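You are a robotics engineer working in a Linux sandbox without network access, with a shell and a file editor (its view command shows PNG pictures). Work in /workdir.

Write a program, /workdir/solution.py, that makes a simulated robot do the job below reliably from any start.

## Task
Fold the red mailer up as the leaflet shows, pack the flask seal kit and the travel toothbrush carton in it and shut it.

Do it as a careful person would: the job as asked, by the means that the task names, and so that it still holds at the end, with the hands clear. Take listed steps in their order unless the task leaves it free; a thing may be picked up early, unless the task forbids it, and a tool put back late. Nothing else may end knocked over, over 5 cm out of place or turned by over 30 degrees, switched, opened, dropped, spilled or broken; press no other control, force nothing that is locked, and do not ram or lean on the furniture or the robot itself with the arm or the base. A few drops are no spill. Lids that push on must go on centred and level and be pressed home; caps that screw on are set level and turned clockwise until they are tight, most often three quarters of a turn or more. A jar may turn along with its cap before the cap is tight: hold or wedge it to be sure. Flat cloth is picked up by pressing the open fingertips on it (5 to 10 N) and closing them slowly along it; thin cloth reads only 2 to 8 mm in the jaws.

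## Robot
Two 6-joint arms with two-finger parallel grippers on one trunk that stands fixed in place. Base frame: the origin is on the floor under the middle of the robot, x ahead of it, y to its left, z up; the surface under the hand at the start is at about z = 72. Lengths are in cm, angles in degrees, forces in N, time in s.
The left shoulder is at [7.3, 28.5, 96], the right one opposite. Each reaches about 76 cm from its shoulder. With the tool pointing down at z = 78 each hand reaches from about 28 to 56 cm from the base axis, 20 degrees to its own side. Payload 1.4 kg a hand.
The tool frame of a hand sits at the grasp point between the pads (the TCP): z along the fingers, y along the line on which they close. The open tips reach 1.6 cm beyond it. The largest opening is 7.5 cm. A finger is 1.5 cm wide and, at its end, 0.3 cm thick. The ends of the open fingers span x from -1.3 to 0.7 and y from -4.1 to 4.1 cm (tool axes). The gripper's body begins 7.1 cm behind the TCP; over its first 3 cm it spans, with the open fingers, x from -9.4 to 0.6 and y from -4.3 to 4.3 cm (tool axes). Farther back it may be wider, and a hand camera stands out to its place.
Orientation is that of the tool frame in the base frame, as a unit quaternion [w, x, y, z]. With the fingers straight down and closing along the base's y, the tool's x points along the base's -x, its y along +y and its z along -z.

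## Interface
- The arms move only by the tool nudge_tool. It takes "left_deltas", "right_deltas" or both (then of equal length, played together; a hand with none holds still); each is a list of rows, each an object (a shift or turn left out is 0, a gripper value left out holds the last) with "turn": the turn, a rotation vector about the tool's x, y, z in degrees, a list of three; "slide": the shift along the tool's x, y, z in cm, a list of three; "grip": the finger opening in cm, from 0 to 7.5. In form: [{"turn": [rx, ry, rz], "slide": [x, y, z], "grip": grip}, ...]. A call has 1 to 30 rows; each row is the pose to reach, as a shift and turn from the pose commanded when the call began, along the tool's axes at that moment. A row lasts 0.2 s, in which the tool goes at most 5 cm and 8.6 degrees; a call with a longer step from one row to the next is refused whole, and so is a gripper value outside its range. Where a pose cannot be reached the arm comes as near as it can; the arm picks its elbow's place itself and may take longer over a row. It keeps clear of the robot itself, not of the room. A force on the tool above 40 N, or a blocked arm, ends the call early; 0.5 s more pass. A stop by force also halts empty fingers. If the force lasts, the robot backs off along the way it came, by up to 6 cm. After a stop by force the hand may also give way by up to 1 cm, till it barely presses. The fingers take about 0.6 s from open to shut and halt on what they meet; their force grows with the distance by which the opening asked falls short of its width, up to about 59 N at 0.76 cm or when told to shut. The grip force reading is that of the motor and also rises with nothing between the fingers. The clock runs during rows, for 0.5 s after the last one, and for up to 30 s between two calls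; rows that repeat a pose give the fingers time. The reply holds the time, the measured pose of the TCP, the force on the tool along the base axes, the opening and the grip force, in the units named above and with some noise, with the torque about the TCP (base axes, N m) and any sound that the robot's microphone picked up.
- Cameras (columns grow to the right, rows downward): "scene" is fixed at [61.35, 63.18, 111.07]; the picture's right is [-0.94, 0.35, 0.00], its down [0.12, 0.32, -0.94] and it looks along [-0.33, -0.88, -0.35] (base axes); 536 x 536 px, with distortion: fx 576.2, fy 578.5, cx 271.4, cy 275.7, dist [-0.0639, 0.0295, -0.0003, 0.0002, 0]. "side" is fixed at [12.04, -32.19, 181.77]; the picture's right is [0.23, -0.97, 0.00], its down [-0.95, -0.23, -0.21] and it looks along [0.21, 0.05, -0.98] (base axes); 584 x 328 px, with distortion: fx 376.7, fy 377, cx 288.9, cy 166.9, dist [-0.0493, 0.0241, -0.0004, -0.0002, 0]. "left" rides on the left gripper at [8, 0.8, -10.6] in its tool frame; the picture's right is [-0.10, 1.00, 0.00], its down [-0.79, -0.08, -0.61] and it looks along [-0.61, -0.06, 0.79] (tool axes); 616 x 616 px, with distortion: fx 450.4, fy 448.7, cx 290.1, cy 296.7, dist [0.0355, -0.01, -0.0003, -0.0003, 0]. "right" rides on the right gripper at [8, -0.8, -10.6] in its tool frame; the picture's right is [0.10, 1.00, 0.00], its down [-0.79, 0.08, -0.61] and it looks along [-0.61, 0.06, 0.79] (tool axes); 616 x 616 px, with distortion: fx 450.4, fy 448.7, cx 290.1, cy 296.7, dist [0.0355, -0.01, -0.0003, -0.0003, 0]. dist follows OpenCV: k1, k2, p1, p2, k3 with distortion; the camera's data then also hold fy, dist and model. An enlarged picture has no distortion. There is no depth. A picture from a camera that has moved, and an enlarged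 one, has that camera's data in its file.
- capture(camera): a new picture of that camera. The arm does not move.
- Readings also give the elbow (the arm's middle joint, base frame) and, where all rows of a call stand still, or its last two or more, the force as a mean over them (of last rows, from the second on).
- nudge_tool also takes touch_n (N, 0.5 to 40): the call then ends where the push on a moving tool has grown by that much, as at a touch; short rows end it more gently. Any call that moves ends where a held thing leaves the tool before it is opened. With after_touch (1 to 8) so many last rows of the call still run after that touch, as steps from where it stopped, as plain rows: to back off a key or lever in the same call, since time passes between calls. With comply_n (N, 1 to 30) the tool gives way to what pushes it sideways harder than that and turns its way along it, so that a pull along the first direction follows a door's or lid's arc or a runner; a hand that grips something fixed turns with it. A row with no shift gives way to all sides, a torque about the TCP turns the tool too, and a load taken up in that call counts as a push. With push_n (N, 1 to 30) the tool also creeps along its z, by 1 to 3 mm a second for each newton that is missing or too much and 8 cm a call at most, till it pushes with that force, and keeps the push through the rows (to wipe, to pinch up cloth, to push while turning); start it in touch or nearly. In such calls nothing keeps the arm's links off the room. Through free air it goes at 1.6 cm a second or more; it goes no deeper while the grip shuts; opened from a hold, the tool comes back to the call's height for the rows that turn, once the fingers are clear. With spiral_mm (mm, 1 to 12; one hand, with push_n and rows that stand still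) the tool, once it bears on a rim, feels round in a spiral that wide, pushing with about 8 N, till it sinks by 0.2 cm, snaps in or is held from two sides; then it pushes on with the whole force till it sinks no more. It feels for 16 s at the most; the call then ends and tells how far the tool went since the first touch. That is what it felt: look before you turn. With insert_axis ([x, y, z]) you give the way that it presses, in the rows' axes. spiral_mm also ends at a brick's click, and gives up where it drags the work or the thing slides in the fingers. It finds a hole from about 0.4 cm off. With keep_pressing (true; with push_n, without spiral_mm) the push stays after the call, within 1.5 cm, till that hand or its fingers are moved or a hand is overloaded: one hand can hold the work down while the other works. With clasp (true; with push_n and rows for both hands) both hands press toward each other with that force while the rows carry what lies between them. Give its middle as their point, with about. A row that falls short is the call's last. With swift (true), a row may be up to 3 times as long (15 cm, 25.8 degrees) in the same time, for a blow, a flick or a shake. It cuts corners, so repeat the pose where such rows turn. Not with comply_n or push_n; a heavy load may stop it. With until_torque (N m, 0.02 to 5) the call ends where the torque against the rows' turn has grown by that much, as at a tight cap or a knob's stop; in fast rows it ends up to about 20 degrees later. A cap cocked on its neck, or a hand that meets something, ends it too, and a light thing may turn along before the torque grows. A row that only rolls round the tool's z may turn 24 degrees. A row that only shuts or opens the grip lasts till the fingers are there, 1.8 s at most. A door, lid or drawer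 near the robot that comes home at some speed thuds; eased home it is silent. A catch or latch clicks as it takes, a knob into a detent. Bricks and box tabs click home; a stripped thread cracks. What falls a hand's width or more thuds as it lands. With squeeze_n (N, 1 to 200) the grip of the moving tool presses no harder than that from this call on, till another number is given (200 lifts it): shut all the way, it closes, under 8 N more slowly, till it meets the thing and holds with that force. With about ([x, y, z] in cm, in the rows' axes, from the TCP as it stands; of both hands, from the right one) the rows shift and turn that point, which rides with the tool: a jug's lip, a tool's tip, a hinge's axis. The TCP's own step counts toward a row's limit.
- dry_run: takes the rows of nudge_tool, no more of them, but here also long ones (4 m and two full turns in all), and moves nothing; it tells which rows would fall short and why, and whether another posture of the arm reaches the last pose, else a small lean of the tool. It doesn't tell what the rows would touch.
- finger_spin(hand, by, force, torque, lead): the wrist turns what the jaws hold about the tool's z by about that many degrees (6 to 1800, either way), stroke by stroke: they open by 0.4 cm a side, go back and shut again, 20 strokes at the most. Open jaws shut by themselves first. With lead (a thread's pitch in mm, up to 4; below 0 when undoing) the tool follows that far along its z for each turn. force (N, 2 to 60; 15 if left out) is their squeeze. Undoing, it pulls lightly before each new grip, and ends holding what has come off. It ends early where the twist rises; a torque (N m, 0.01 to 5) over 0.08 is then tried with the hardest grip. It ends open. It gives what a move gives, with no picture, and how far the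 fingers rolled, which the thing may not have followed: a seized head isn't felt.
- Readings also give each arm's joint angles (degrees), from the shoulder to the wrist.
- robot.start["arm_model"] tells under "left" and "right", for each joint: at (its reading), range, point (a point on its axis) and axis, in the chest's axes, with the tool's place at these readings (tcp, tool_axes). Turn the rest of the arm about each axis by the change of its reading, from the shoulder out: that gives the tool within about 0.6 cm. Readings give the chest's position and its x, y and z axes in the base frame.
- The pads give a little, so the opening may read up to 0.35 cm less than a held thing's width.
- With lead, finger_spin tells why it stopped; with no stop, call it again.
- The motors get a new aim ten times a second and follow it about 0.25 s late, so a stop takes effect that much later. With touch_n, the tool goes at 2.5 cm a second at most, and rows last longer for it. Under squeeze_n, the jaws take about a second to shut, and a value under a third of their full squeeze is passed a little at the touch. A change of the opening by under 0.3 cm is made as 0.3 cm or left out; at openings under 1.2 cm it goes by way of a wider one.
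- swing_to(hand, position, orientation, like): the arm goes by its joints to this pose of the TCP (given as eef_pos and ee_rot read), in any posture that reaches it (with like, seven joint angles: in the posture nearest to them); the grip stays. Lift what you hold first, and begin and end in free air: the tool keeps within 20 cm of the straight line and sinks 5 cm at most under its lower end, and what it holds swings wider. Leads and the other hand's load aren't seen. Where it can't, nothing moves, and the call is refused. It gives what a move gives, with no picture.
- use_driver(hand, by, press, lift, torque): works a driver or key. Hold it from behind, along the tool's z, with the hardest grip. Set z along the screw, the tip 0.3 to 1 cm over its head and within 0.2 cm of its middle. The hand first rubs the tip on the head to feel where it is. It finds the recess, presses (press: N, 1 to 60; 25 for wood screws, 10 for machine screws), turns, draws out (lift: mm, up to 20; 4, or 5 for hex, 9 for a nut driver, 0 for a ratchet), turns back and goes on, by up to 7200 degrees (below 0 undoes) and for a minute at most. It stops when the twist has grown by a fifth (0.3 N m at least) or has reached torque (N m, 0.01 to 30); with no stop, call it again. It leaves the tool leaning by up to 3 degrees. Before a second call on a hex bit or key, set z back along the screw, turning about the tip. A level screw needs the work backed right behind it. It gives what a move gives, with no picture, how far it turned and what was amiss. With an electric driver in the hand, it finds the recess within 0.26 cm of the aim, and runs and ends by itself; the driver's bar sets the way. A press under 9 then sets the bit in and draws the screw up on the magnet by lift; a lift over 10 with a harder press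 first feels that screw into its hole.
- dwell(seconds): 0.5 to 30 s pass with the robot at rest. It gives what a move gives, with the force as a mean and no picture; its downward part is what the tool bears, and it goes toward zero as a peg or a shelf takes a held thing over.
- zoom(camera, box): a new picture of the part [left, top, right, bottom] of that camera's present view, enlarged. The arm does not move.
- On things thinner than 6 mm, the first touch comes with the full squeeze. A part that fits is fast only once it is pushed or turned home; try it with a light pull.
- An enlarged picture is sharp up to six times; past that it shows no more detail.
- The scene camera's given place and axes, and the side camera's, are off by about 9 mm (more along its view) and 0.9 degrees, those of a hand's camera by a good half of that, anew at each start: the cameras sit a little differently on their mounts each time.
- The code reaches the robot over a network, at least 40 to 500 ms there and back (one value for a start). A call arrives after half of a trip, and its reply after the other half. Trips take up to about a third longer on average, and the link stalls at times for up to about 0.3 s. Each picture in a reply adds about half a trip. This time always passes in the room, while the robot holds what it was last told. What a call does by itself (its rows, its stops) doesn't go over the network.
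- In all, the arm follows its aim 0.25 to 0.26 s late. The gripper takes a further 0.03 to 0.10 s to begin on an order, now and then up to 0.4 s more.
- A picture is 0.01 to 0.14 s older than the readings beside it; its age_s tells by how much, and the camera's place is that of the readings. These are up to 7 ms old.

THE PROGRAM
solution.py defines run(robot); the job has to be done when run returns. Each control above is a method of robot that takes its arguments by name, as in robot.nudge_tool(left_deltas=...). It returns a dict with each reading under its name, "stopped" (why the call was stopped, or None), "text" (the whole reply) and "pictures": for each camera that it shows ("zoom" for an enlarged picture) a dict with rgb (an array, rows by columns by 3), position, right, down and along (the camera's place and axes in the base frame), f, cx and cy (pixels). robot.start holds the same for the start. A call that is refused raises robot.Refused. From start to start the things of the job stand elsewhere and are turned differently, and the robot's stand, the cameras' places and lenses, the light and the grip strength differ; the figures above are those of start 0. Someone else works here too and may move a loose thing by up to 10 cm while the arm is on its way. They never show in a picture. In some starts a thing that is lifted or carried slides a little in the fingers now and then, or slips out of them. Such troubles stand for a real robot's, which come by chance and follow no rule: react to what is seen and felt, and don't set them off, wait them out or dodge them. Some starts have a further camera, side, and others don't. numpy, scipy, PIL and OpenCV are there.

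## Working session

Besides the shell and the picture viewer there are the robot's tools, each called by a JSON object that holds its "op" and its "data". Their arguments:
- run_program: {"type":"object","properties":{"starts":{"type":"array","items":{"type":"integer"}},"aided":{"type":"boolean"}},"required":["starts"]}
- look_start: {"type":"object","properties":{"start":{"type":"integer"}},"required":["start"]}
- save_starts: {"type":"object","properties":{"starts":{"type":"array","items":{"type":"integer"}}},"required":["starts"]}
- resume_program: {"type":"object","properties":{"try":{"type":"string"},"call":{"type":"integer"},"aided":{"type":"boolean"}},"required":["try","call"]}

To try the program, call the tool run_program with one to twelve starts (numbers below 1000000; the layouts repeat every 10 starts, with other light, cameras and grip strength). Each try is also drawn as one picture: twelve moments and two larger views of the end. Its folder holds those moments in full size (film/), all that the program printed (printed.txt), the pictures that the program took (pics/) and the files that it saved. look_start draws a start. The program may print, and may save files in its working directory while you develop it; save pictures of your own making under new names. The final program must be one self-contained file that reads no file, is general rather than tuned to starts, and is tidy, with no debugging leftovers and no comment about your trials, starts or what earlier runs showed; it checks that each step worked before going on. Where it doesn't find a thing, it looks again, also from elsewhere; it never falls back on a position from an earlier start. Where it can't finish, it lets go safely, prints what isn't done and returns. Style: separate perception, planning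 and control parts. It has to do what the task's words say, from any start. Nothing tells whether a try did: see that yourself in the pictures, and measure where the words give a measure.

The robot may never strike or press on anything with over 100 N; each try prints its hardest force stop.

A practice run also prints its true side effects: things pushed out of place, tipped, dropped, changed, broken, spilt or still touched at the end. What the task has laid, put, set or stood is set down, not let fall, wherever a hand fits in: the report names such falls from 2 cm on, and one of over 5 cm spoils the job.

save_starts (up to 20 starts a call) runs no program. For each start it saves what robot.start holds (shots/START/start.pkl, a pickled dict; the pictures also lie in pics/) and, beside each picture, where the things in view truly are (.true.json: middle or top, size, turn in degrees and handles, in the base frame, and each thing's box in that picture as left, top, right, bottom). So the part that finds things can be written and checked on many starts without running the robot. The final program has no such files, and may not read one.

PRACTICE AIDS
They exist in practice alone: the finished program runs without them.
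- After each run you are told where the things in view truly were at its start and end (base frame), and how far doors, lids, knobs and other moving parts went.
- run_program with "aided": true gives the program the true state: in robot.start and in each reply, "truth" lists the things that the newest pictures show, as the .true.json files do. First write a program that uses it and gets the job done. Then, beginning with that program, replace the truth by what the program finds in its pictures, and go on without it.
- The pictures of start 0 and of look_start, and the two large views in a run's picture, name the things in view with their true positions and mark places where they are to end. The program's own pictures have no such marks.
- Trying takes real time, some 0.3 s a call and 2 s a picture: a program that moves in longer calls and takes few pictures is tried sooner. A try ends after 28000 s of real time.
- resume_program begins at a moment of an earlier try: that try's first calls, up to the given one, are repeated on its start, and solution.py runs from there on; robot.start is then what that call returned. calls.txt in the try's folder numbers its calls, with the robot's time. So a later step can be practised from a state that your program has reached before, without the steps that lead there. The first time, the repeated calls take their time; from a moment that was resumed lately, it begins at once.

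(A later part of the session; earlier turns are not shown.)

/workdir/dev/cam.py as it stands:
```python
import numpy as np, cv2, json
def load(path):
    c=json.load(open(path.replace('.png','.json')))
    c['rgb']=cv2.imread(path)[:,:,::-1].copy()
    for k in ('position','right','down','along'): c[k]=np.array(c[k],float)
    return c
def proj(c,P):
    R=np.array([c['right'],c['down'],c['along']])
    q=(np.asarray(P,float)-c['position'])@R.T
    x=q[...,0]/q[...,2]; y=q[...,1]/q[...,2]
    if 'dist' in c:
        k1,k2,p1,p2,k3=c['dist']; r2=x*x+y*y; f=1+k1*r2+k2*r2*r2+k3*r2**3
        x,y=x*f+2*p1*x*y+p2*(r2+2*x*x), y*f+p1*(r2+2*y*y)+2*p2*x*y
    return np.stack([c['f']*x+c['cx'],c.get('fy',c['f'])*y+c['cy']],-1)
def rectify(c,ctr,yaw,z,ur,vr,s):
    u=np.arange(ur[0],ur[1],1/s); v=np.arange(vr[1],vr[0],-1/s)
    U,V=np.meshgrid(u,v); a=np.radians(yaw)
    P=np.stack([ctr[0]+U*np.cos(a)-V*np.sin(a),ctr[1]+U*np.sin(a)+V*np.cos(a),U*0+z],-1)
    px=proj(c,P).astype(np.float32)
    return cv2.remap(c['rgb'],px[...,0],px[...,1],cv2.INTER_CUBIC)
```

View /tmp/a.png

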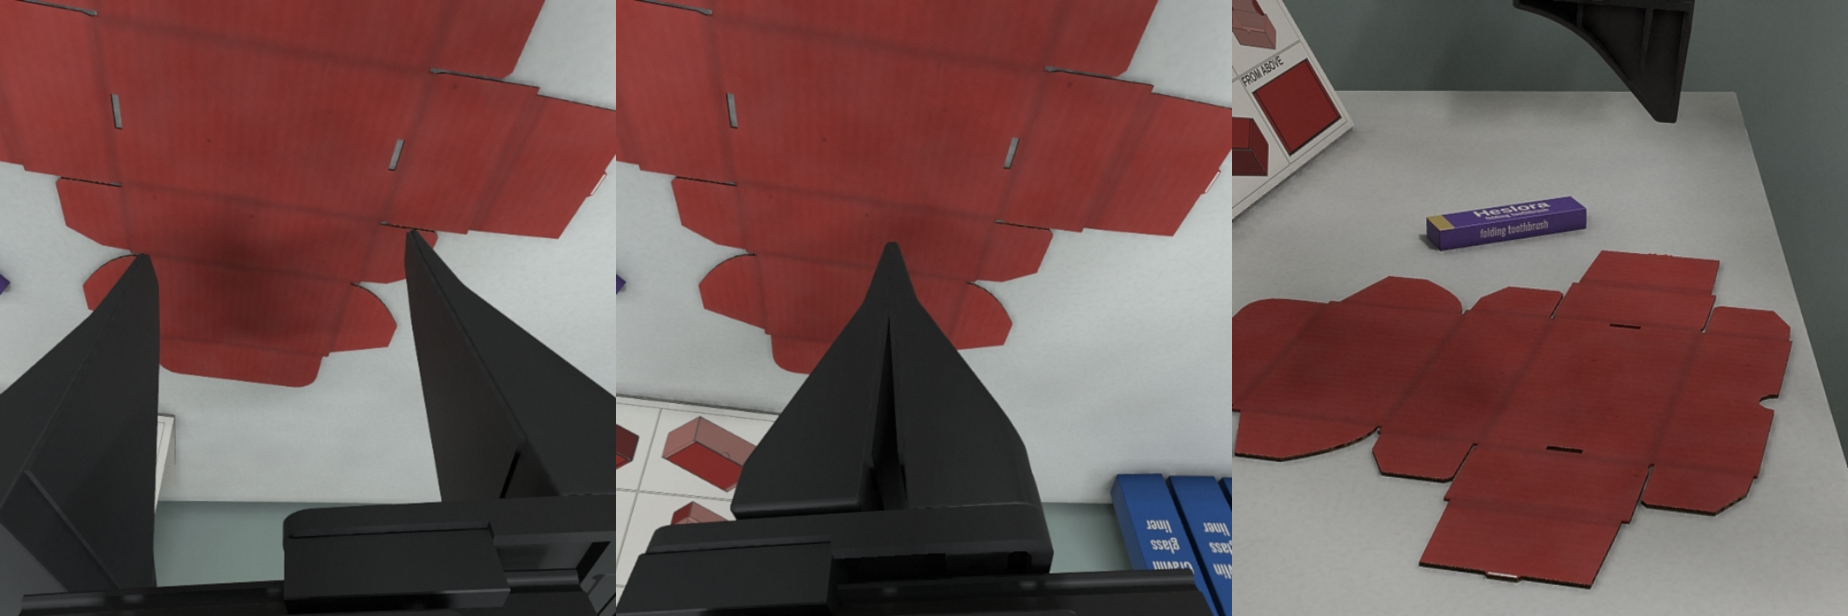

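View /tmp/b.png

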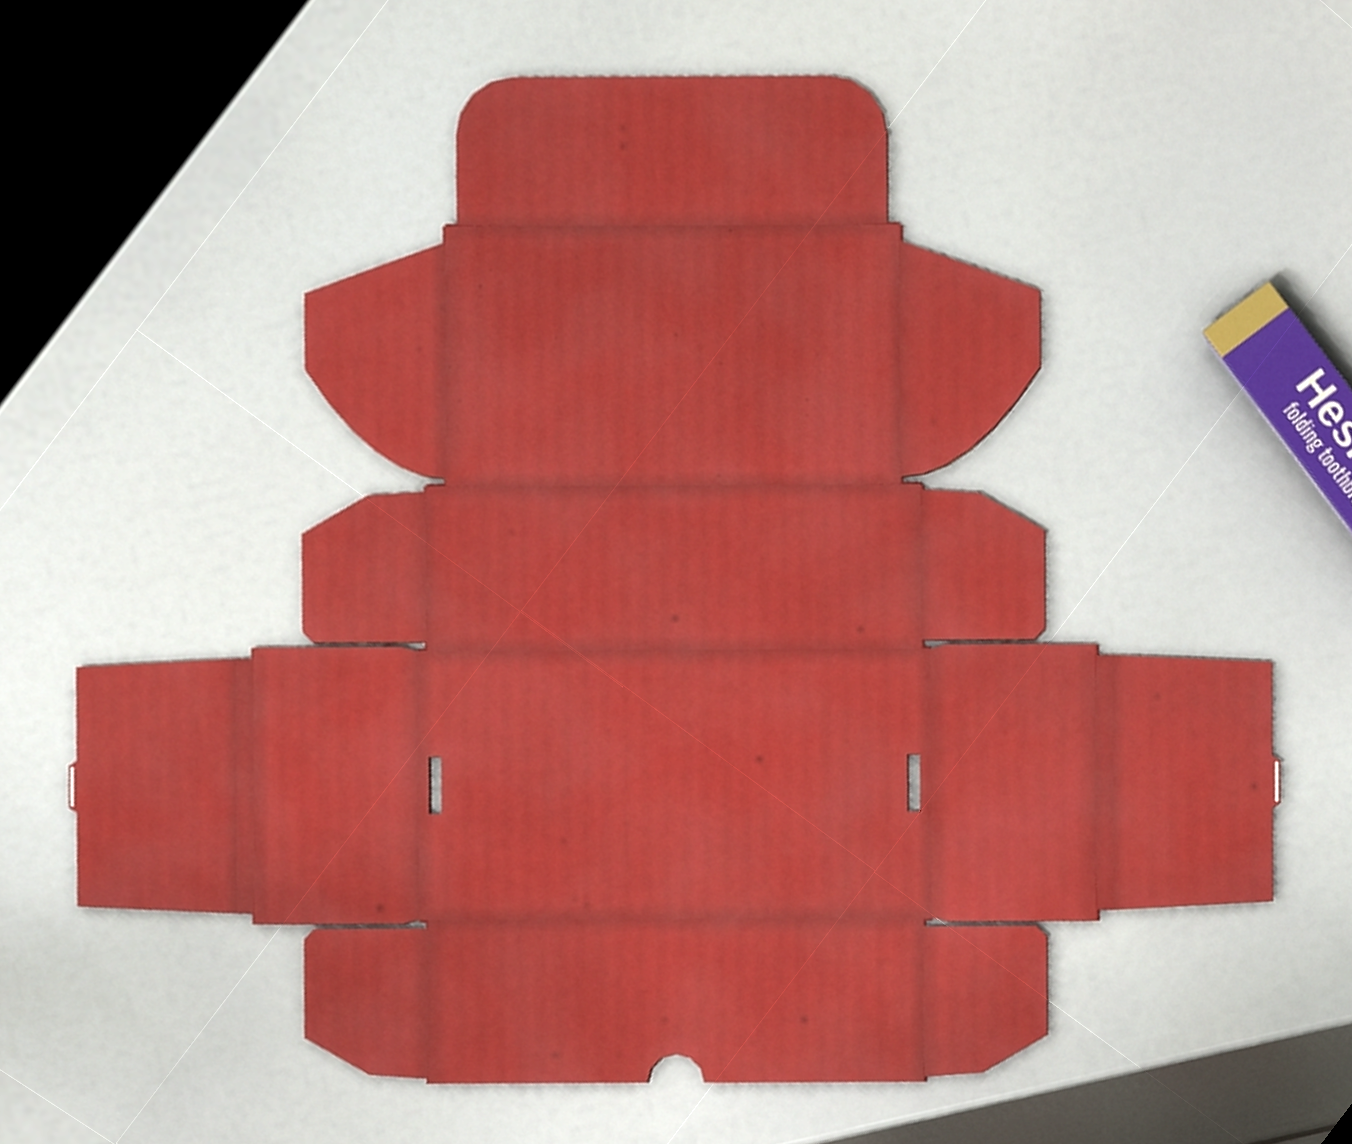

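```bash
cd /workdir; cat > dev/geo.py <<'E'
import json,glob,numpy as np,collections
acc=collections.defaultdict(lambda: collections.defaultdict(list))
for s in range(20):
    T={}
    for f in glob.glob(f'shots/{s}/pics/*.true.json'):
        for t in json.load(open(f))['things']: T[t['name']]=t
    a=T['red mailer left inner wall']['centre'] if 'red mailer left inner wall' in T else None
    b=T['red mailer right inner wall']['centre'] if 'red mailer right inner wall' in T else None
    if a is None or b is None: continue
    d=np.array(b)-a; yaw=np.arctan2(d[1],d[0]); c=(np.array(a)+b+T['red mailer']['centre'])/3
    R=np.array([[np.cos(yaw),np.sin(yaw),0],[-np.sin(yaw),np.cos(yaw),0],[0,0,1]])
    for n,t in T.items():
        if not n.startswith('red'): continue
        for k in ('centre','pivot','top'):
            if k in t: acc[n][k].append(R@(np.array(t[k])-c))
        for h in t.get('handles',[]): acc[n]['h'].append(R@(np.array(h)-c))
        if 'shut_open' in t: acc[n]['so'].append(t['shut_open']+[0])
for n in sorted(acc):
    print(n[11:].ljust(18),' '.join(f"{k}={np.round(np.mean(v,0)[:2],2)}({len(v)})" for k,v in acc[n].items()))
E
python3 dev/geo.py
```

```text
                   centre=[-0.01 -0.01](13)
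back wall          centre=[-0.01  8.32](10) pivot=[-0.01  5.16](10) so=[90.  0.](10)
front wall         centre=[ 0.01 -8.27](12) pivot=[ 0.02 -5.15](12) so=[90.  0.](12)
inside             top=[0.02 0.42](13)
left back ear      centre=[-11.75   8.17](9) pivot=[-9.49  8.38](9) h=[-13.44   7.78](9) so=[90.  0.](9)
left front ear     centre=[-11.75  -8.15](12) pivot=[-9.49 -8.36](12) h=[-13.42  -7.76](12) so=[90.  0.](12)
left inner wall    centre=[-1.987e+01  1.000e-02](13) pivot=[-1.679e+01 -1.000e-02](13) h=[-22.19   0.  ](13) so=[90.  0.](13)
left lid wing      centre=[-10.99  16.46](2) pivot=[-8.71 16.33](2) h=[-13.32  17.38](2) so=[90.  0.](2)
left outer wall    centre=[-1.3e+01  1.0e-02](12) pivot=[-9.83  0.02](12) so=[90.  0.](12)
left wall top      centre=[-1.646e+01 -1.000e-02](12) pivot=[-1.613e+01  1.000e-02](12) so=[90.  0.](12)
right back ear     centre=[11.75  8.15](12) pivot=[9.47 8.38](12) h=[13.42  7.78](12) so=[90.  0.](12)
right front ear    centre=[11.76 -8.14](12) pivot=[ 9.51 -8.36](12) h=[13.43 -7.77](12) so=[90.  0.](12)
right inner wall   centre=[1.988e+01 1.000e-02](13) pivot=[16.82  0.02](13) h=[2.223e+01 1.000e-02](13) so=[90.  0.](13)
right lid wing     centre=[10.97 16.45](3) pivot=[ 8.67 16.32](3) h=[13.29 17.39](3) so=[90.  0.](3)
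right outer wall   centre=[13.01  0.03](12) pivot=[9.86 0.02](12) so=[90.  0.](12)
right wall top     centre=[1.649e+01 1.000e-02](13) pivot=[16.13  0.02](13) so=[90.  0.](13)
```

```bash
cd /workdir; python3 -c "
import sys; sys.path.insert(0,'dev')
from cam import *
p='runs/003_start4/pics/'
out=None;S=60
for i in range(1,8):
    c=load(p+'%03d_zoom.png'%i)
    im=rectify(c,(45.6,6.1),-102.4,72.25,(-26,26),(-14,30),S)
    c['rgb']=np.full_like(c['rgb'],255); m=rectify(c,(45.6,6.1),-102.4,72.25,(-26,26),(-14,30),S)[...,0]==255
    m=cv2.erode(m.astype(np.uint8),np.ones((9,9)))>0
    if out is None: out=im
    else: out[m]=im[m]
o=out.astype(float); red=cv2.GaussianBlur(o[...,0]-(o[...,1]+o[...,2])/2,(0,0),1.5)
m=(red>np.median(red[red>30])/2).astype(np.uint8)
cs,_=cv2.findContours(m,cv2.RETR_LIST,cv2.CHAIN_APPROX_NONE)
cs=sorted(cs,key=cv2.contourArea)[::-1]
np.set_printoptions(suppress=True,linewidth=200)
for c in cs[:5]:
    a=cv2.approxPolyDP(c,3.5,True)[:,0].astype(float)
    print(' '.join('(%.2f,%.2f)'%(x/S-26,30-y/S) for x,y in a)); print()
"
```

```text
(6.72,26.92) (5.92,27.08) (-6.15,27.03) (-7.08,26.85) (-7.82,26.37) (-8.30,25.60) (-8.45,24.87) (-8.42,21.50) (-8.55,21.37) (-8.93,21.28) (-8.98,20.68) (-14.15,18.78) (-14.30,18.60) (-14.28,15.88) (-13.38,14.52) (-12.58,13.60) (-11.50,12.62) (-10.57,12.03) (-9.78,11.73) (-9.07,11.65) (-8.92,11.48) (-9.05,11.37) (-9.57,11.35) (-9.75,11.12) (-11.97,10.90) (-14.38,9.45) (-14.35,5.70) (-13.88,5.30) (-9.75,5.32) (-9.67,5.12) (-9.93,5.00) (-10.83,5.15) (-16.27,5.07) (-16.35,4.75) (-16.52,4.65) (-23.00,4.33) (-23.08,4.13) (-23.05,0.85) (-23.25,0.58) (-23.17,0.38) (-23.17,-0.83) (-23.25,-1.05) (-23.05,-1.32) (-22.97,-4.80) (-16.55,-5.07) (-16.30,-5.17) (-16.27,-5.43) (-16.17,-5.50) (-10.68,-5.52) (-10.00,-5.37) (-9.68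,-5.45) (-9.62,-5.63) (-9.75,-5.72) (-13.82,-5.72) (-14.28,-6.12) (-14.28,-9.83) (-11.80,-11.30) (-9.72,-11.43) (-9.50,-11.63) (-1.28,-11.62) (-1.13,-11.57) (-0.95,-11.05) (-0.65,-10.73) (0.07,-10.53) (0.53,-10.68) (0.75,-10.88) (1.17,-11.60) (9.33,-11.57) (9.53,-11.53) (9.72,-11.35) (11.63,-11.23) (14.20,-9.78) (14.25,-6.08) (13.95,-5.68) (13.77,-5.58) (9.63,-5.62) (9.57,-5.45) (9.65,-5.37) (10.02,-5.30) (10.43,-5.42) (16.08,-5.38) (16.22,-5.32) (16.25,-5.03) (16.38,-4.95) (22.53,-4.65) (22.90,-4.57) (22.92,-1.12) (23.13,-0.87) (23.02,-0.72) (23.00,0.60) (23.13,0.75) (22.90,1.05) (22.90,4.42) (22.83,4.53) (16.33,4.80) (16.22,4.88) (16.18,5.15) (16.05,5.23) (10.40,5.23) (9.88,5.08) (9.52,5.22) (9.50,5.32) (9.62,5.42) (13.73,5.43) (14.17,5.88) (14.12,9.62) (11.67,11.03) (9.65,11.17) (9.32,11.43) (8.78,11.45) (8.68,11.55) (8.78,11.72) (9.48,11.80) (10.38,12.15) (11.22,12.68) (12.32,13.70) (13.10,14.63) (13.98,15.95) (13.97,18.73) (13.90,18.87) (8.68,20.77) (8.63,21.33) (8.10,21.55) (8.08,24.87) (7.93,25.62) (7.48,26.37)

(22.80,19.03) (22.65,19.00) (20.38,17.27) (20.97,16.42) (23.37,18.18) (23.37,18.30)

(9.12,1.02) (9.32,0.98) (9.38,0.78) (9.38,-1.05) (9.23,-1.20) (8.95,-1.17) (8.88,-0.90) (8.88,0.88)

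(-9.38,0.92) (-9.10,0.88) (-9.03,0.73) (-9.03,-1.15) (-9.23,-1.30) (-9.47,-1.25) (-9.52,-1.15) (-9.53,0.78)
```

```bash
cd /workdir; cat > dev/lib_geom.py <<'E'
import math
import time

import cv2
import numpy as np
from scipy.spatial.transform import Rotation as Rot

TABLE_Z = 72.0


def unit(v):
    v = np.asarray(v, float)
    return v / np.linalg.norm(v)


def rot(axis, deg):
    return cv2.Rodrigues(unit(axis) * math.radians(deg))[0]


def rotvec(R):
    """Rotation vector in degrees."""
    return np.degrees(Rot.from_matrix(R).as_rotvec())


def from_rotvec(v):
    return cv2.Rodrigues(np.radians(np.asarray(v, float)))[0]


def pose(R=None, p=(0, 0, 0)):
    T = np.eye(4)
    if R is not None:
        T[:3, :3] = R
    T[:3, 3] = p
    return T


def inv(T):
    return pose(T[:3, :3].T, -T[:3, :3].T @ T[:3, 3])


def apply(T, P):
    return np.asarray(P, float) @ T[:3, :3].T + T[:3, 3]


def turn_about(point, axis, deg):
    R = rot(axis, deg)
    point = np.asarray(point, float)
    return pose(R, point - R @ point)


def shifted(T, d):
    return pose(T[:3, :3], T[:3, 3] + np.asarray(d, float))


def blend(A, B, s):
    R = A[:3, :3] @ from_rotvec(s * rotvec(A[:3, :3].T @ B[:3, :3]))
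    return pose(R, A[:3, 3] + s * (B[:3, 3] - A[:3, 3]))


def gap(A, B):
    """Distance (cm) and angle (degrees) between two poses."""
    return (float(np.linalg.norm(A[:3, 3] - B[:3, 3])),
            float(np.linalg.norm(rotvec(A[:3, :3].T @ B[:3, :3]))))


def from_quat(q):
    return Rot.from_quat([q[1], q[2], q[3], q[0]]).as_matrix()


def to_quat(R):
    x, y, z, w = Rot.from_matrix(R).as_quat()
    return [float(w), float(x), float(y), float(z)]


def frame(z, x):
    """Tool axes with the fingers along z and the camera side as near to x as can be."""
    z = unit(z)
    x = unit(np.asarray(x, float) - np.dot(x, z) * z)
    return np.column_stack([x, np.cross(z, x), z])


def wrap(deg):
    return (deg + 180.0) % 360.0 - 180.0


class Kinematics:
    """One arm's chain, taken from the robot's own description."""

    def __init__(self, model, chest):
        keep = [0, 1, 3, 4, 5, 6]
        self.at = np.array(model['at'], float)[keep]
        self.range = np.array(model['range'], float)[keep]
        self.point = np.array(model['point'], float)[keep] + chest
        self.axis = np.array([unit(model['axis'][i]) for i in keep])
        u, _, vt = np.linalg.svd(np.array(model['tool_axes'], float).T)
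        self.tool = pose(u @ vt, np.array(model['tcp'], float) + chest)

    def chain(self, q):
        """Tool pose, and each joint's point and axis, at the joint angles q."""
        T = np.eye(4)
        points, axes = [], []
        for i in range(6):
            points.append(apply(T, self.point[i]))
            axes.append(T[:3, :3] @ self.axis[i])
            T = T @ turn_about(self.point[i], self.axis[i], q[i] - self.at[i])
        return T @ self.tool, np.array(points), np.array(axes)

    def solve(self, goal, q):
        """Joint angles near q for the tool pose, and what is left of the error."""
        q = np.array(q, float)
        for _ in range(60):
            T, points, axes = self.chain(q)
            e = np.r_[goal[:3, 3] - T[:3, 3], 20 * np.radians(rotvec(goal[:3, :3] @ T[:3, :3].T))]
            if np.linalg.norm(e) < 0.01:
                break
            J = np.vstack([np.cross(axes, T[:3, 3] - points).T, 20 * axes.T])
            step = np.degrees(np.linalg.solve(J.T @ J + 0.5 * np.eye(6), J.T @ e))
            step *= min(1.0, 20 / np.abs(step).max())
            new = np.clip(q + step, self.range[:, 0], self.range[:, 1])
            if np.abs(new - q).max() < 0.005:
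                break
            q = new
        return q, float(np.linalg.norm(e))

    def margin(self, q):
        return float(np.minimum(q - self.range[:, 0], self.range[:, 1] - q).min())
E
cat > dev/lib_exp.py <<'E'

import json, pickle
DOWN = np.diag([-1., 1, -1])
LOG = []
def log(*a):
    s = ' '.join(str(np.round(x, 2).tolist()) if isinstance(x, (np.ndarray, float)) else str(x) for x in a)
    with open('log.txt', 'a') as f: f.write(s + '\n')

class Arm:
    def __init__(s, side, start):
        s.side = side
        s.read(start)
        s.cmd = s.meas.copy()
        if 'arm_model' in start: s.kin = Kinematics(start['arm_model'][side], np.array(start['chest position']))
        s.grip = s.width
    def read(s, r):
        if s.side + '_eef_pos' not in r: return
        s.meas = pose(from_quat(r[s.side + '_ee_rot']), r[s.side + '_eef_pos'])
        s.q = np.array(r[s.side + '_joint angles'])[[0, 1, 3, 4, 5, 6]]
        s.force = np.array(r.get(s.side + '_mean force', r[s.side + '_wrist_force']))
        s.width = r[s.side + '_grip_width']; s.gf = r[s.side + '_finger_force']

class Rig:
    def __init__(s, robot):
        s.robot = robot
        s.L = Arm('left', robot.start); s.R = Arm('right', robot.start)
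        s.shots = []; s.n = 0; s.truth = {}
        s.took(robot.start)
    def took(s, r):
        s.L.read(r); s.R.read(r); s.last = r
        for t in r.get('truth') or []: s.truth[t['name']] = t
        for k in r:
            if 'sound' in k or 'heard' in k: log('SOUND', k, r[k])
        if r.get('stopped'): log('stopped', r['stopped'])
        return r
    def swing(s, a, T, **kw):
        s.n += 1
        r = s.took(s.robot.swing_to(hand=a.side, position=T[:3, 3].tolist(), orientation=to_quat(T[:3, :3]), **kw))
        a.cmd = T.copy(); return r
    def dwell(s, t):
        s.n += 1
        return s.took(s.robot.dwell(seconds=t))
    def shot(s, cam, box=None, tag=''):
        s.n += 1
        r = s.took(s.robot.capture(camera=cam) if box is None else s.robot.zoom(camera=cam, box=box))
        p = list(r['pictures'].values())[0]
        s.shots.append(dict(n=s.n, cam=cam, tag=tag, pic={k: v for k, v in p.items() if k != 'rgb'}, L=(s.L.meas, s.L.q, s.L.width, s.L.cmd), R=(s.R.meas, s.R.q, s.R.width, s.R.cmd), truth=r.get('truth')))
        pickle.dump(s.shots, open('shots.pkl', 'wb'))
        return p
    def move(s, paths, speed=15., turn=35., hold=0, **kw):
        """paths: {arm: [pose or (pose, grip)]}, equal lengths"""
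        paths = {a: [w if isinstance(w, tuple) else (w, None) for w in ws] for a, ws in paths.items()}
        rows = {a: [] for a in paths}; prev = {a: a.cmd for a in paths}
        for i in range(len(next(iter(paths.values())))):
            n = 1
            for a in paths:
                d, g = gap(prev[a], paths[a][i][0])
                n = max(n, math.ceil(d / (speed * .2) - 1e-6), math.ceil(g / (turn * .2) - 1e-6))
            for a in paths:
                T, g = paths[a][i]
                rows[a] += [(blend(prev[a], T, (k + 1) / n), g) for k in range(n)]
                prev[a] = T
        for a in paths: rows[a] += [rows[a][-1]] * hold
        N = len(next(iter(rows.values())))
        for i in range(0, N, 30):
            args = {}
            for a in paths:
                out = []
                for T, g in rows[a][i:i + 30]:
                    D = inv(a.cmd) @ T
                    row = dict(slide=D[:3, 3].tolist(), turn=rotvec(D[:3, :3]).tolist())
                    if g is not None: row['grip'] = float(g); a.grip = g
                    out.append(row)
                args[a.side + '_deltas'] = out
            s.n += 1
            r = s.took(s.robot.nudge_tool(**args, **kw))
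            if r['stopped']:
                for a in paths:
                    seq = [a.cmd] + [T for T, g in rows[a][i:i + 30]]
                    c = [blend(A, B, f) for A, B in zip(seq, seq[1:]) for f in np.linspace(0, 1, 21)]
                    a.cmd = min(c, key=lambda T: np.linalg.norm(T[:3, 3] - a.meas[:3, 3]))
                return r
            for a in paths: a.cmd = rows[a][i:i + 30][-1][0]
        return r
    def angles(s):
        return ' '.join('%s=%.0f' % (''.join(w[0] for w in n.split()[2:]), t['now']) for n, t in sorted(s.truth.items()) if 'now' in t)
    def box(s):
        t = s.truth['red mailer']; return t['centre'], t['yaw'], t['tilt']
E
cat > dev/e1.py <<'E'
def run(robot):
    g=Rig(robot); rng=np.random.default_rng(1)
    c=np.array(g.box()[0])
    for a,sg in ((g.L,1),(g.R,-1)):
        home=a.meas.copy()
        k=0
        while k<22:
            p=c+[rng.uniform(-12,4),rng.uniform(-12,12),rng.uniform(8,18)]
            az=math.degrees(math.atan2(p[1]-30*sg,p[0]-6))
            R=rot([0,0,1],az)@rot([0,1,0],-rng.uniform(-10,45))@rot([1,0,0],rng.uniform(-30,30))@DOWN@rot([0,0,1],rng.uniform(-100,100))
            T=pose(R,p)
            q,e=a.kin.solve(T,[0,40,70,60,90,0])
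            if e>0.05 or a.kin.margin(q)<5: continue
            cam=apply(T,[8,0,-10.6]); d=R@[-0.61,0,0.79]
            if d[2]>-0.6: continue
            hit=cam+d*(72-cam[2])/d[2]
            if np.linalg.norm(hit[:2]-c[:2]-[4,0])>14 or apply(T,[-9.4,0,-7])[2]<80: continue
            try: g.swing(a,T)
            except robot.Refused as e: log(e); continue
            k+=1
            g.dwell(0.5)
            g.shot(a.side)
            log(a.side,a.q,q,gap(a.meas,T),a.force)
        g.swing(a,home)
E
cat > dev/mk.sh <<'E'
#!/bin/bash
cd /workdir/dev; cat "$@" > ../solution.py; python3 -m py_compile ../solution.py
E
chmod +x dev/mk.sh; dev/mk.sh lib_geom.py lib_exp.py e1.py
```

```text
(no output)
```

{"op": "run_program", "data": {"starts": [4], "aided": true}}

```text
start 4: the program ran to its end; ended at 110 s after 134 calls; force stops 0; side effects: none; picture: runs/004_start4/film.png
truly, at the start (base frame, cm): red mailer middle [45.6, 6.1, 72.1], turned -102.0 degrees; flask seal kit middle [56.2, 40.2, 72.9], turned -168.0 degrees; red mailer inside top [46.0, 6.0, 72.3], turned -102.0 degrees; travel toothbrush carton middle [52.6, -21.5, 72.9], turned -156.0 degrees; red mailer right inner wall middle [41.3, -13.3, 72.1], turned to -0.0 degrees (shut 90.0, open 0.0); red mailer right wall top middle [42.0, -10.0, 72.1], turned to -0.0 degrees (shut 90.0, open 0.0); red mailer left inner wall middle [49.9, 25.5, 72.1], turned to -0.0 degrees (shut 90.0, open 0.0)
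truly, at the end (base frame, cm): red mailer middle [45.6, 6.1, 72.1], turned -102.0 degrees; flask seal kit middle [56.2, 40.2, 72.9], turned -168.0 degrees; red mailer inside top [46.0, 6.0, 72.3], turned -102.0 degrees; travel toothbrush carton middle [52.6, -21.5, 72.9], turned -156.0 degrees; red mailer right inner wall middle [41.3, -13.3, 72.1], turned to -0.0 degrees (shut 90.0, open 0.0); red mailer right wall top middle [42.0, -10.0, 72.1], turned to -0.0 degrees (shut 90.0, open 0.0)
truly, parts that move: red mailer right inner wall turns from 90 (shut) to 0 (open) degrees: -0 at the start, -0 to -0 on the way, -0 at the end; red mailer right wall top turns from 90 (shut) to 0 (open) degrees: -0 at the start, -0 to -0 on the way, -0 at the end; red mailer left inner wall turns from 90 (shut) to 0 (open) degrees: -0 at the start, -0 to -0 on the way, -0 at the end; red mailer front wall turns from 90 (shut) to 0 (open) degrees: 0 at the start, 0 to 0 on the way, 0 at the end; red mailer left front ear turns from 90 (shut) to 0 (open) degrees: -0 at the start, -0 to -0 on the way, -0 at the end; red mailer left outer wall turns from 90 (shut) to 0 (open) degrees: -0 at the start, -0 to -0 on the way, -0 at the end; red mailer left wall top turns from 90 (shut) to 0 (open) degrees: -0 at the start, -0 to -0 on the way, -0 at the end; red mailer right front ear turns from 90 (shut) to 0 (open) degrees: -0 at the start, -0 to -0 on the way, -0 at the end
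```

```bash
cd /workdir; cat > dev/lib_box.py <<'E'


# ---------------------------------------------------------------------------
# The mailer: u runs to its right, v to its back, w up; origin under the base's middle
# ---------------------------------------------------------------------------

CARD = 0.26


def _mirror(points):
    return [(-u, v) for u, v in reversed(points)]


def _panels():
    """name: (parent, point on the crease, crease axis, outline on the flat blank)."""
    notch = [(1.08 * math.cos(a), -11.45 + 1.08 * math.sin(a)) for a in np.linspace(math.pi, 0, 7)]
    corner = [(6.07 + 2.2 * math.cos(a), 25.0 + 2.2 * math.sin(a)) for a in np.linspace(0, math.pi / 2, 5)]
    panels = {
        'base': (None, None, None, [(-9.84, -5.15), (9.84, -5.15), (9.84, 5.15), (-9.84, 5.15)]),
        'front': ('base', (0, -5.15), (-1, 0),
                  [(-9.55, -11.45)] + notch + [(9.55, -11.45), (9.55, -5.15), (-9.55, -5.15)]),
        'back': ('base', (0, 5.15), (1, 0), [(-9.55, 5.15), (9.55, 5.15), (9.55, 11.5), (-9.55, 11.5)]),
        'lid': ('back', (0, 11.5), (1, 0), [(-8.75, 11.5), (8.75, 11.5), (8.75, 21.35), (-8.75, 21.35)]),
        'flap': ('lid', (0, 21.3), (1, 0), [(-8.27, 21.3), (8.27, 21.3)] + corner + _mirror(corner)),
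    }
    ear = [(9.5, 5.5), (13.8, 5.5), (14.25, 5.95), (14.25, 9.66), (11.8, 11.11), (9.5, 11.28)]
    sided = {
        'front_ear': ('front', 9.5, [(u, -v) for u, v in reversed(ear)]),
        'back_ear': ('back', 9.5, ear),
        'outer': ('base', 9.84, [(9.84, -5.31), (16.17, -5.31), (16.17, 5.31), (9.84, 5.31)]),
        'top': ('outer', 16.13, [(16.13, -4.88), (16.8, -4.86), (16.8, 4.86), (16.13, 4.88)]),
        'inner': ('top', 16.8, [(16.8, -4.86), (22.97, -4.56), (22.97, 4.56), (16.8, 4.86)]),
        'wing': ('lid', 8.69, [(8.69, 11.8), (9.63, 11.9), (10.47, 12.23), (11.36, 12.79), (12.45, 13.79),
                               (13.24, 14.72), (14.12, 16.05), (14.12, 18.85), (8.69, 20.9)]),
    }
    for side, s in (('R', 1), ('L', -1)):
        for name, (parent, u, outline) in sided.items():
            parent = parent + side if parent in sided else parent
            panels[name + side] = (parent, (s * u, 0), (0, -s), outline if s > 0 else _mirror(outline))
    return panels


PANELS = _panels()
CREASES = [name for name in PANELS if name != 'base']


def panel_frames(angles):
    """Each panel's map from the flat blank into the box's frame."""
    frames = {'base': np.eye(4)}
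    for name in CREASES:
        parent, point, axis, _ = PANELS[name]
        a = angles.get(name, 0.0)
        frames[name] = frames[parent] @ turn_about((*point, CARD / 2), (*axis, 0), a) if a else frames[parent]
    return frames


class Picture:
    """A picture with its camera; `pose` maps camera axes (right, down, along) into the base frame."""

    def __init__(self, data):
        self.rgb = data['rgb']
        u, _, vt = np.linalg.svd(np.column_stack([data['right'], data['down'], data['along']]))
        self.given = pose(u @ vt, data['position'])
        self.pose = self.given.copy()
        self.f = np.array([data['f'], data.get('fy', data['f'])], float)
        self.c = np.array([data['cx'], data['cy']], float)
        dist = data.get('dist')
        self.dist = np.zeros(5) if dist is None else np.asarray(dist, float)
        self.h, self.w = self.rgb.shape[:2]

    def to_pixels(self, Q):
        """Pixels of points given in the camera's axes."""
        depth = np.maximum(Q[..., 2], 0.5)
        x, y = Q[..., 0] / depth, Q[..., 1] / depth
        k1, k2, p1, p2, k3 = self.dist
        r2 = np.minimum(x * x + y * y, 1.5)
        radial = 1 + r2 * (k1 + r2 * (k2 + r2 * k3))
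        xd = x * radial + 2 * p1 * x * y + p2 * (r2 + 2 * x * x)
        yd = y * radial + p1 * (r2 + 2 * y * y) + 2 * p2 * x * y
        return np.stack([xd, yd], -1) * self.f + self.c

    def project(self, P):
        return self.to_pixels(apply(inv(self.pose), P))

    def rays(self, pixels):
        K = np.array([[self.f[0], 0, self.c[0]], [0, self.f[1], self.c[1]], [0, 0, 1]])
        xy = cv2.undistortPoints(np.asarray(pixels, float).reshape(-1, 1, 2), K, self.dist).reshape(-1, 2)
        return np.column_stack([xy, np.ones(len(xy))]) @ self.pose[:3, :3].T

    def on_level(self, pixels, z):
        d = self.rays(pixels)
        return self.pose[:3, 3] + d * ((z - self.pose[2, 3]) / d[:, 2:3])
E
cat > dev/tools.py <<'E'
import sys,os,glob,json,pickle
_d='/workdir/dev/'
exec(open(_d+'lib_geom.py').read()); exec(open(_d+'lib_box.py').read())
np.set_printoptions(suppress=True,linewidth=200,precision=2)
def loadpic(path):
    c=json.load(open(path.replace('.png','.json'))); c['rgb']=cv2.imread(path)[:,:,::-1].copy(); return Picture(c)
def rundir(n): return glob.glob('/workdir/runs/%03d_*'%n)[0]
def shots(n):
    d=rundir(n); S=pickle.load(open(glob.glob(d+'/**/shots.pkl',recursive=True)[0],'rb'))
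    fs=[f for f in sorted(glob.glob(d+'/pics/*.png')) if not os.path.basename(f).startswith('000')]
    fs=fs[-len(S):]
    for s,f in zip(S,fs): s['file']=f
    return S
def draw(pic,B,angles,im=None,col=(0,255,0)):
    im=pic.rgb.copy() if im is None else im
    F=panel_frames(angles)
    for n,(p,_,_,o) in PANELS.items():
        o=np.array(o); P=[]
        for a,b in zip(o,np.roll(o,-1,0)): P+=[a+(b-a)*t for t in np.linspace(0,1,6)]
        P=np.c_[P,np.full(len(P),CARD)]
        px=pic.project(apply(B@F[n],P))
        cv2.polylines(im,[np.clip(px*16,-1e6,1e6).astype(np.int32)],True,col,1,cv2.LINE_AA,4)
    return im
def montage(ims,n,path='/tmp/a.png',size=None,labels=None):
    h=max(i.shape[0] for i in ims); w=max(i.shape[1] for i in ims)
    if size: w,h=size
    out=[]
    for k,i in enumerate(ims):
        s=min(w/i.shape[1],h/i.shape[0]); i=cv2.resize(i,None,fx=s,fy=s,interpolation=cv2.INTER_AREA if s<1 else cv2.INTER_CUBIC)
        o=np.zeros((h,w,3),np.uint8); o[:i.shape[0],:i.shape[1]]=i[:h,:w]
        cv2.putText(o,str(labels[k] if labels else k),(4,18),0,.6,(255,255,0),2); out.append(o)
    while len(out)%n: out.append(out[0]*0)
    cv2.imwrite(path,np.vstack([np.hstack(out[i:i+n]) for i in range(0,len(out),n)])[:,:,::-1])
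E
cat > dev/a1.py <<'E'
exec(open('/workdir/dev/tools.py').read())
from scipy.optimize import least_squares
S=shots(4)
B=pose(rot([0,0,1],-102.4),[45.6,6.1,72])
ims=[]
for s in S[:6]+S[22:28]:
    p=loadpic(s['file']); ims.append(draw(p,B,{}))
montage(ims,4,size=(400,400))
E
python3 dev/a1.py; head -8 runs/004_start4/log.txt
```

```text
left [16.0, 29.3, 105.1, 35.0, 65.6, 6.9] [15.79, 29.68, 105.32, 34.91, 65.54, 7.13] (0.29693552348982, 0.7027025686865411) [1.38, -0.37, 0.7]
left [18.9, 31.1, 88.5, 50.2, 85.9, 22.4] [19.09, 31.44, 88.29, 50.43, 86.22, 22.54] (0.16280256254124967, 0.5272113114733367) [-1.59, 0.75, 0.12]
left [30.6, 24.5, 107.2, 17.9, 100.1, -75.7] [30.77, 24.18, 107.4, 17.76, 100.44, -75.84] (0.2777843374272637, 0.5958563268809383) [1.33, -0.44, -0.21]
left [19.9, 42.6, 91.6, 32.3, 69.9, 61.1] [19.79, 42.92, 91.56, 32.6, 69.69, 61.27] (0.25902188176784896, 0.6543129925626009) [1.1, -0.82, 0.17]
left [30.5, 32.2, 92.8, 47.9, 83.9, -84.4] [30.72, 31.63, 92.87, 48.14, 84.19, -84.58] (0.37674890894739077, 0.5879200505967133) [1.12, -0.37, -0.94]
left [24.1, 30.8, 107.5, 28.3, 81.5, 0.6] [23.94, 30.37, 107.74, 27.86, 81.35, 0.77] (0.2375946309142104, 0.6905946249238215) [1.03, -0.97, -0.79]
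left [24.1, 23.2, 127.0, 4.4, 70.3, 59.9] [24.16, 22.89, 127.27, 4.14, 70.06, 60.2] (0.22301974404421232, 0.4174566056319122) [1.17, -0.55, -0.48]
left [31.5, 29.8, 112.0, 18.1, 71.1, 36.4] [31.62, 30.19, 111.69, 18.21, 71.54, 36.34] (0.19443431160553373, 0.4489162623471241) [-1.82, 1.16, 0.33]
```

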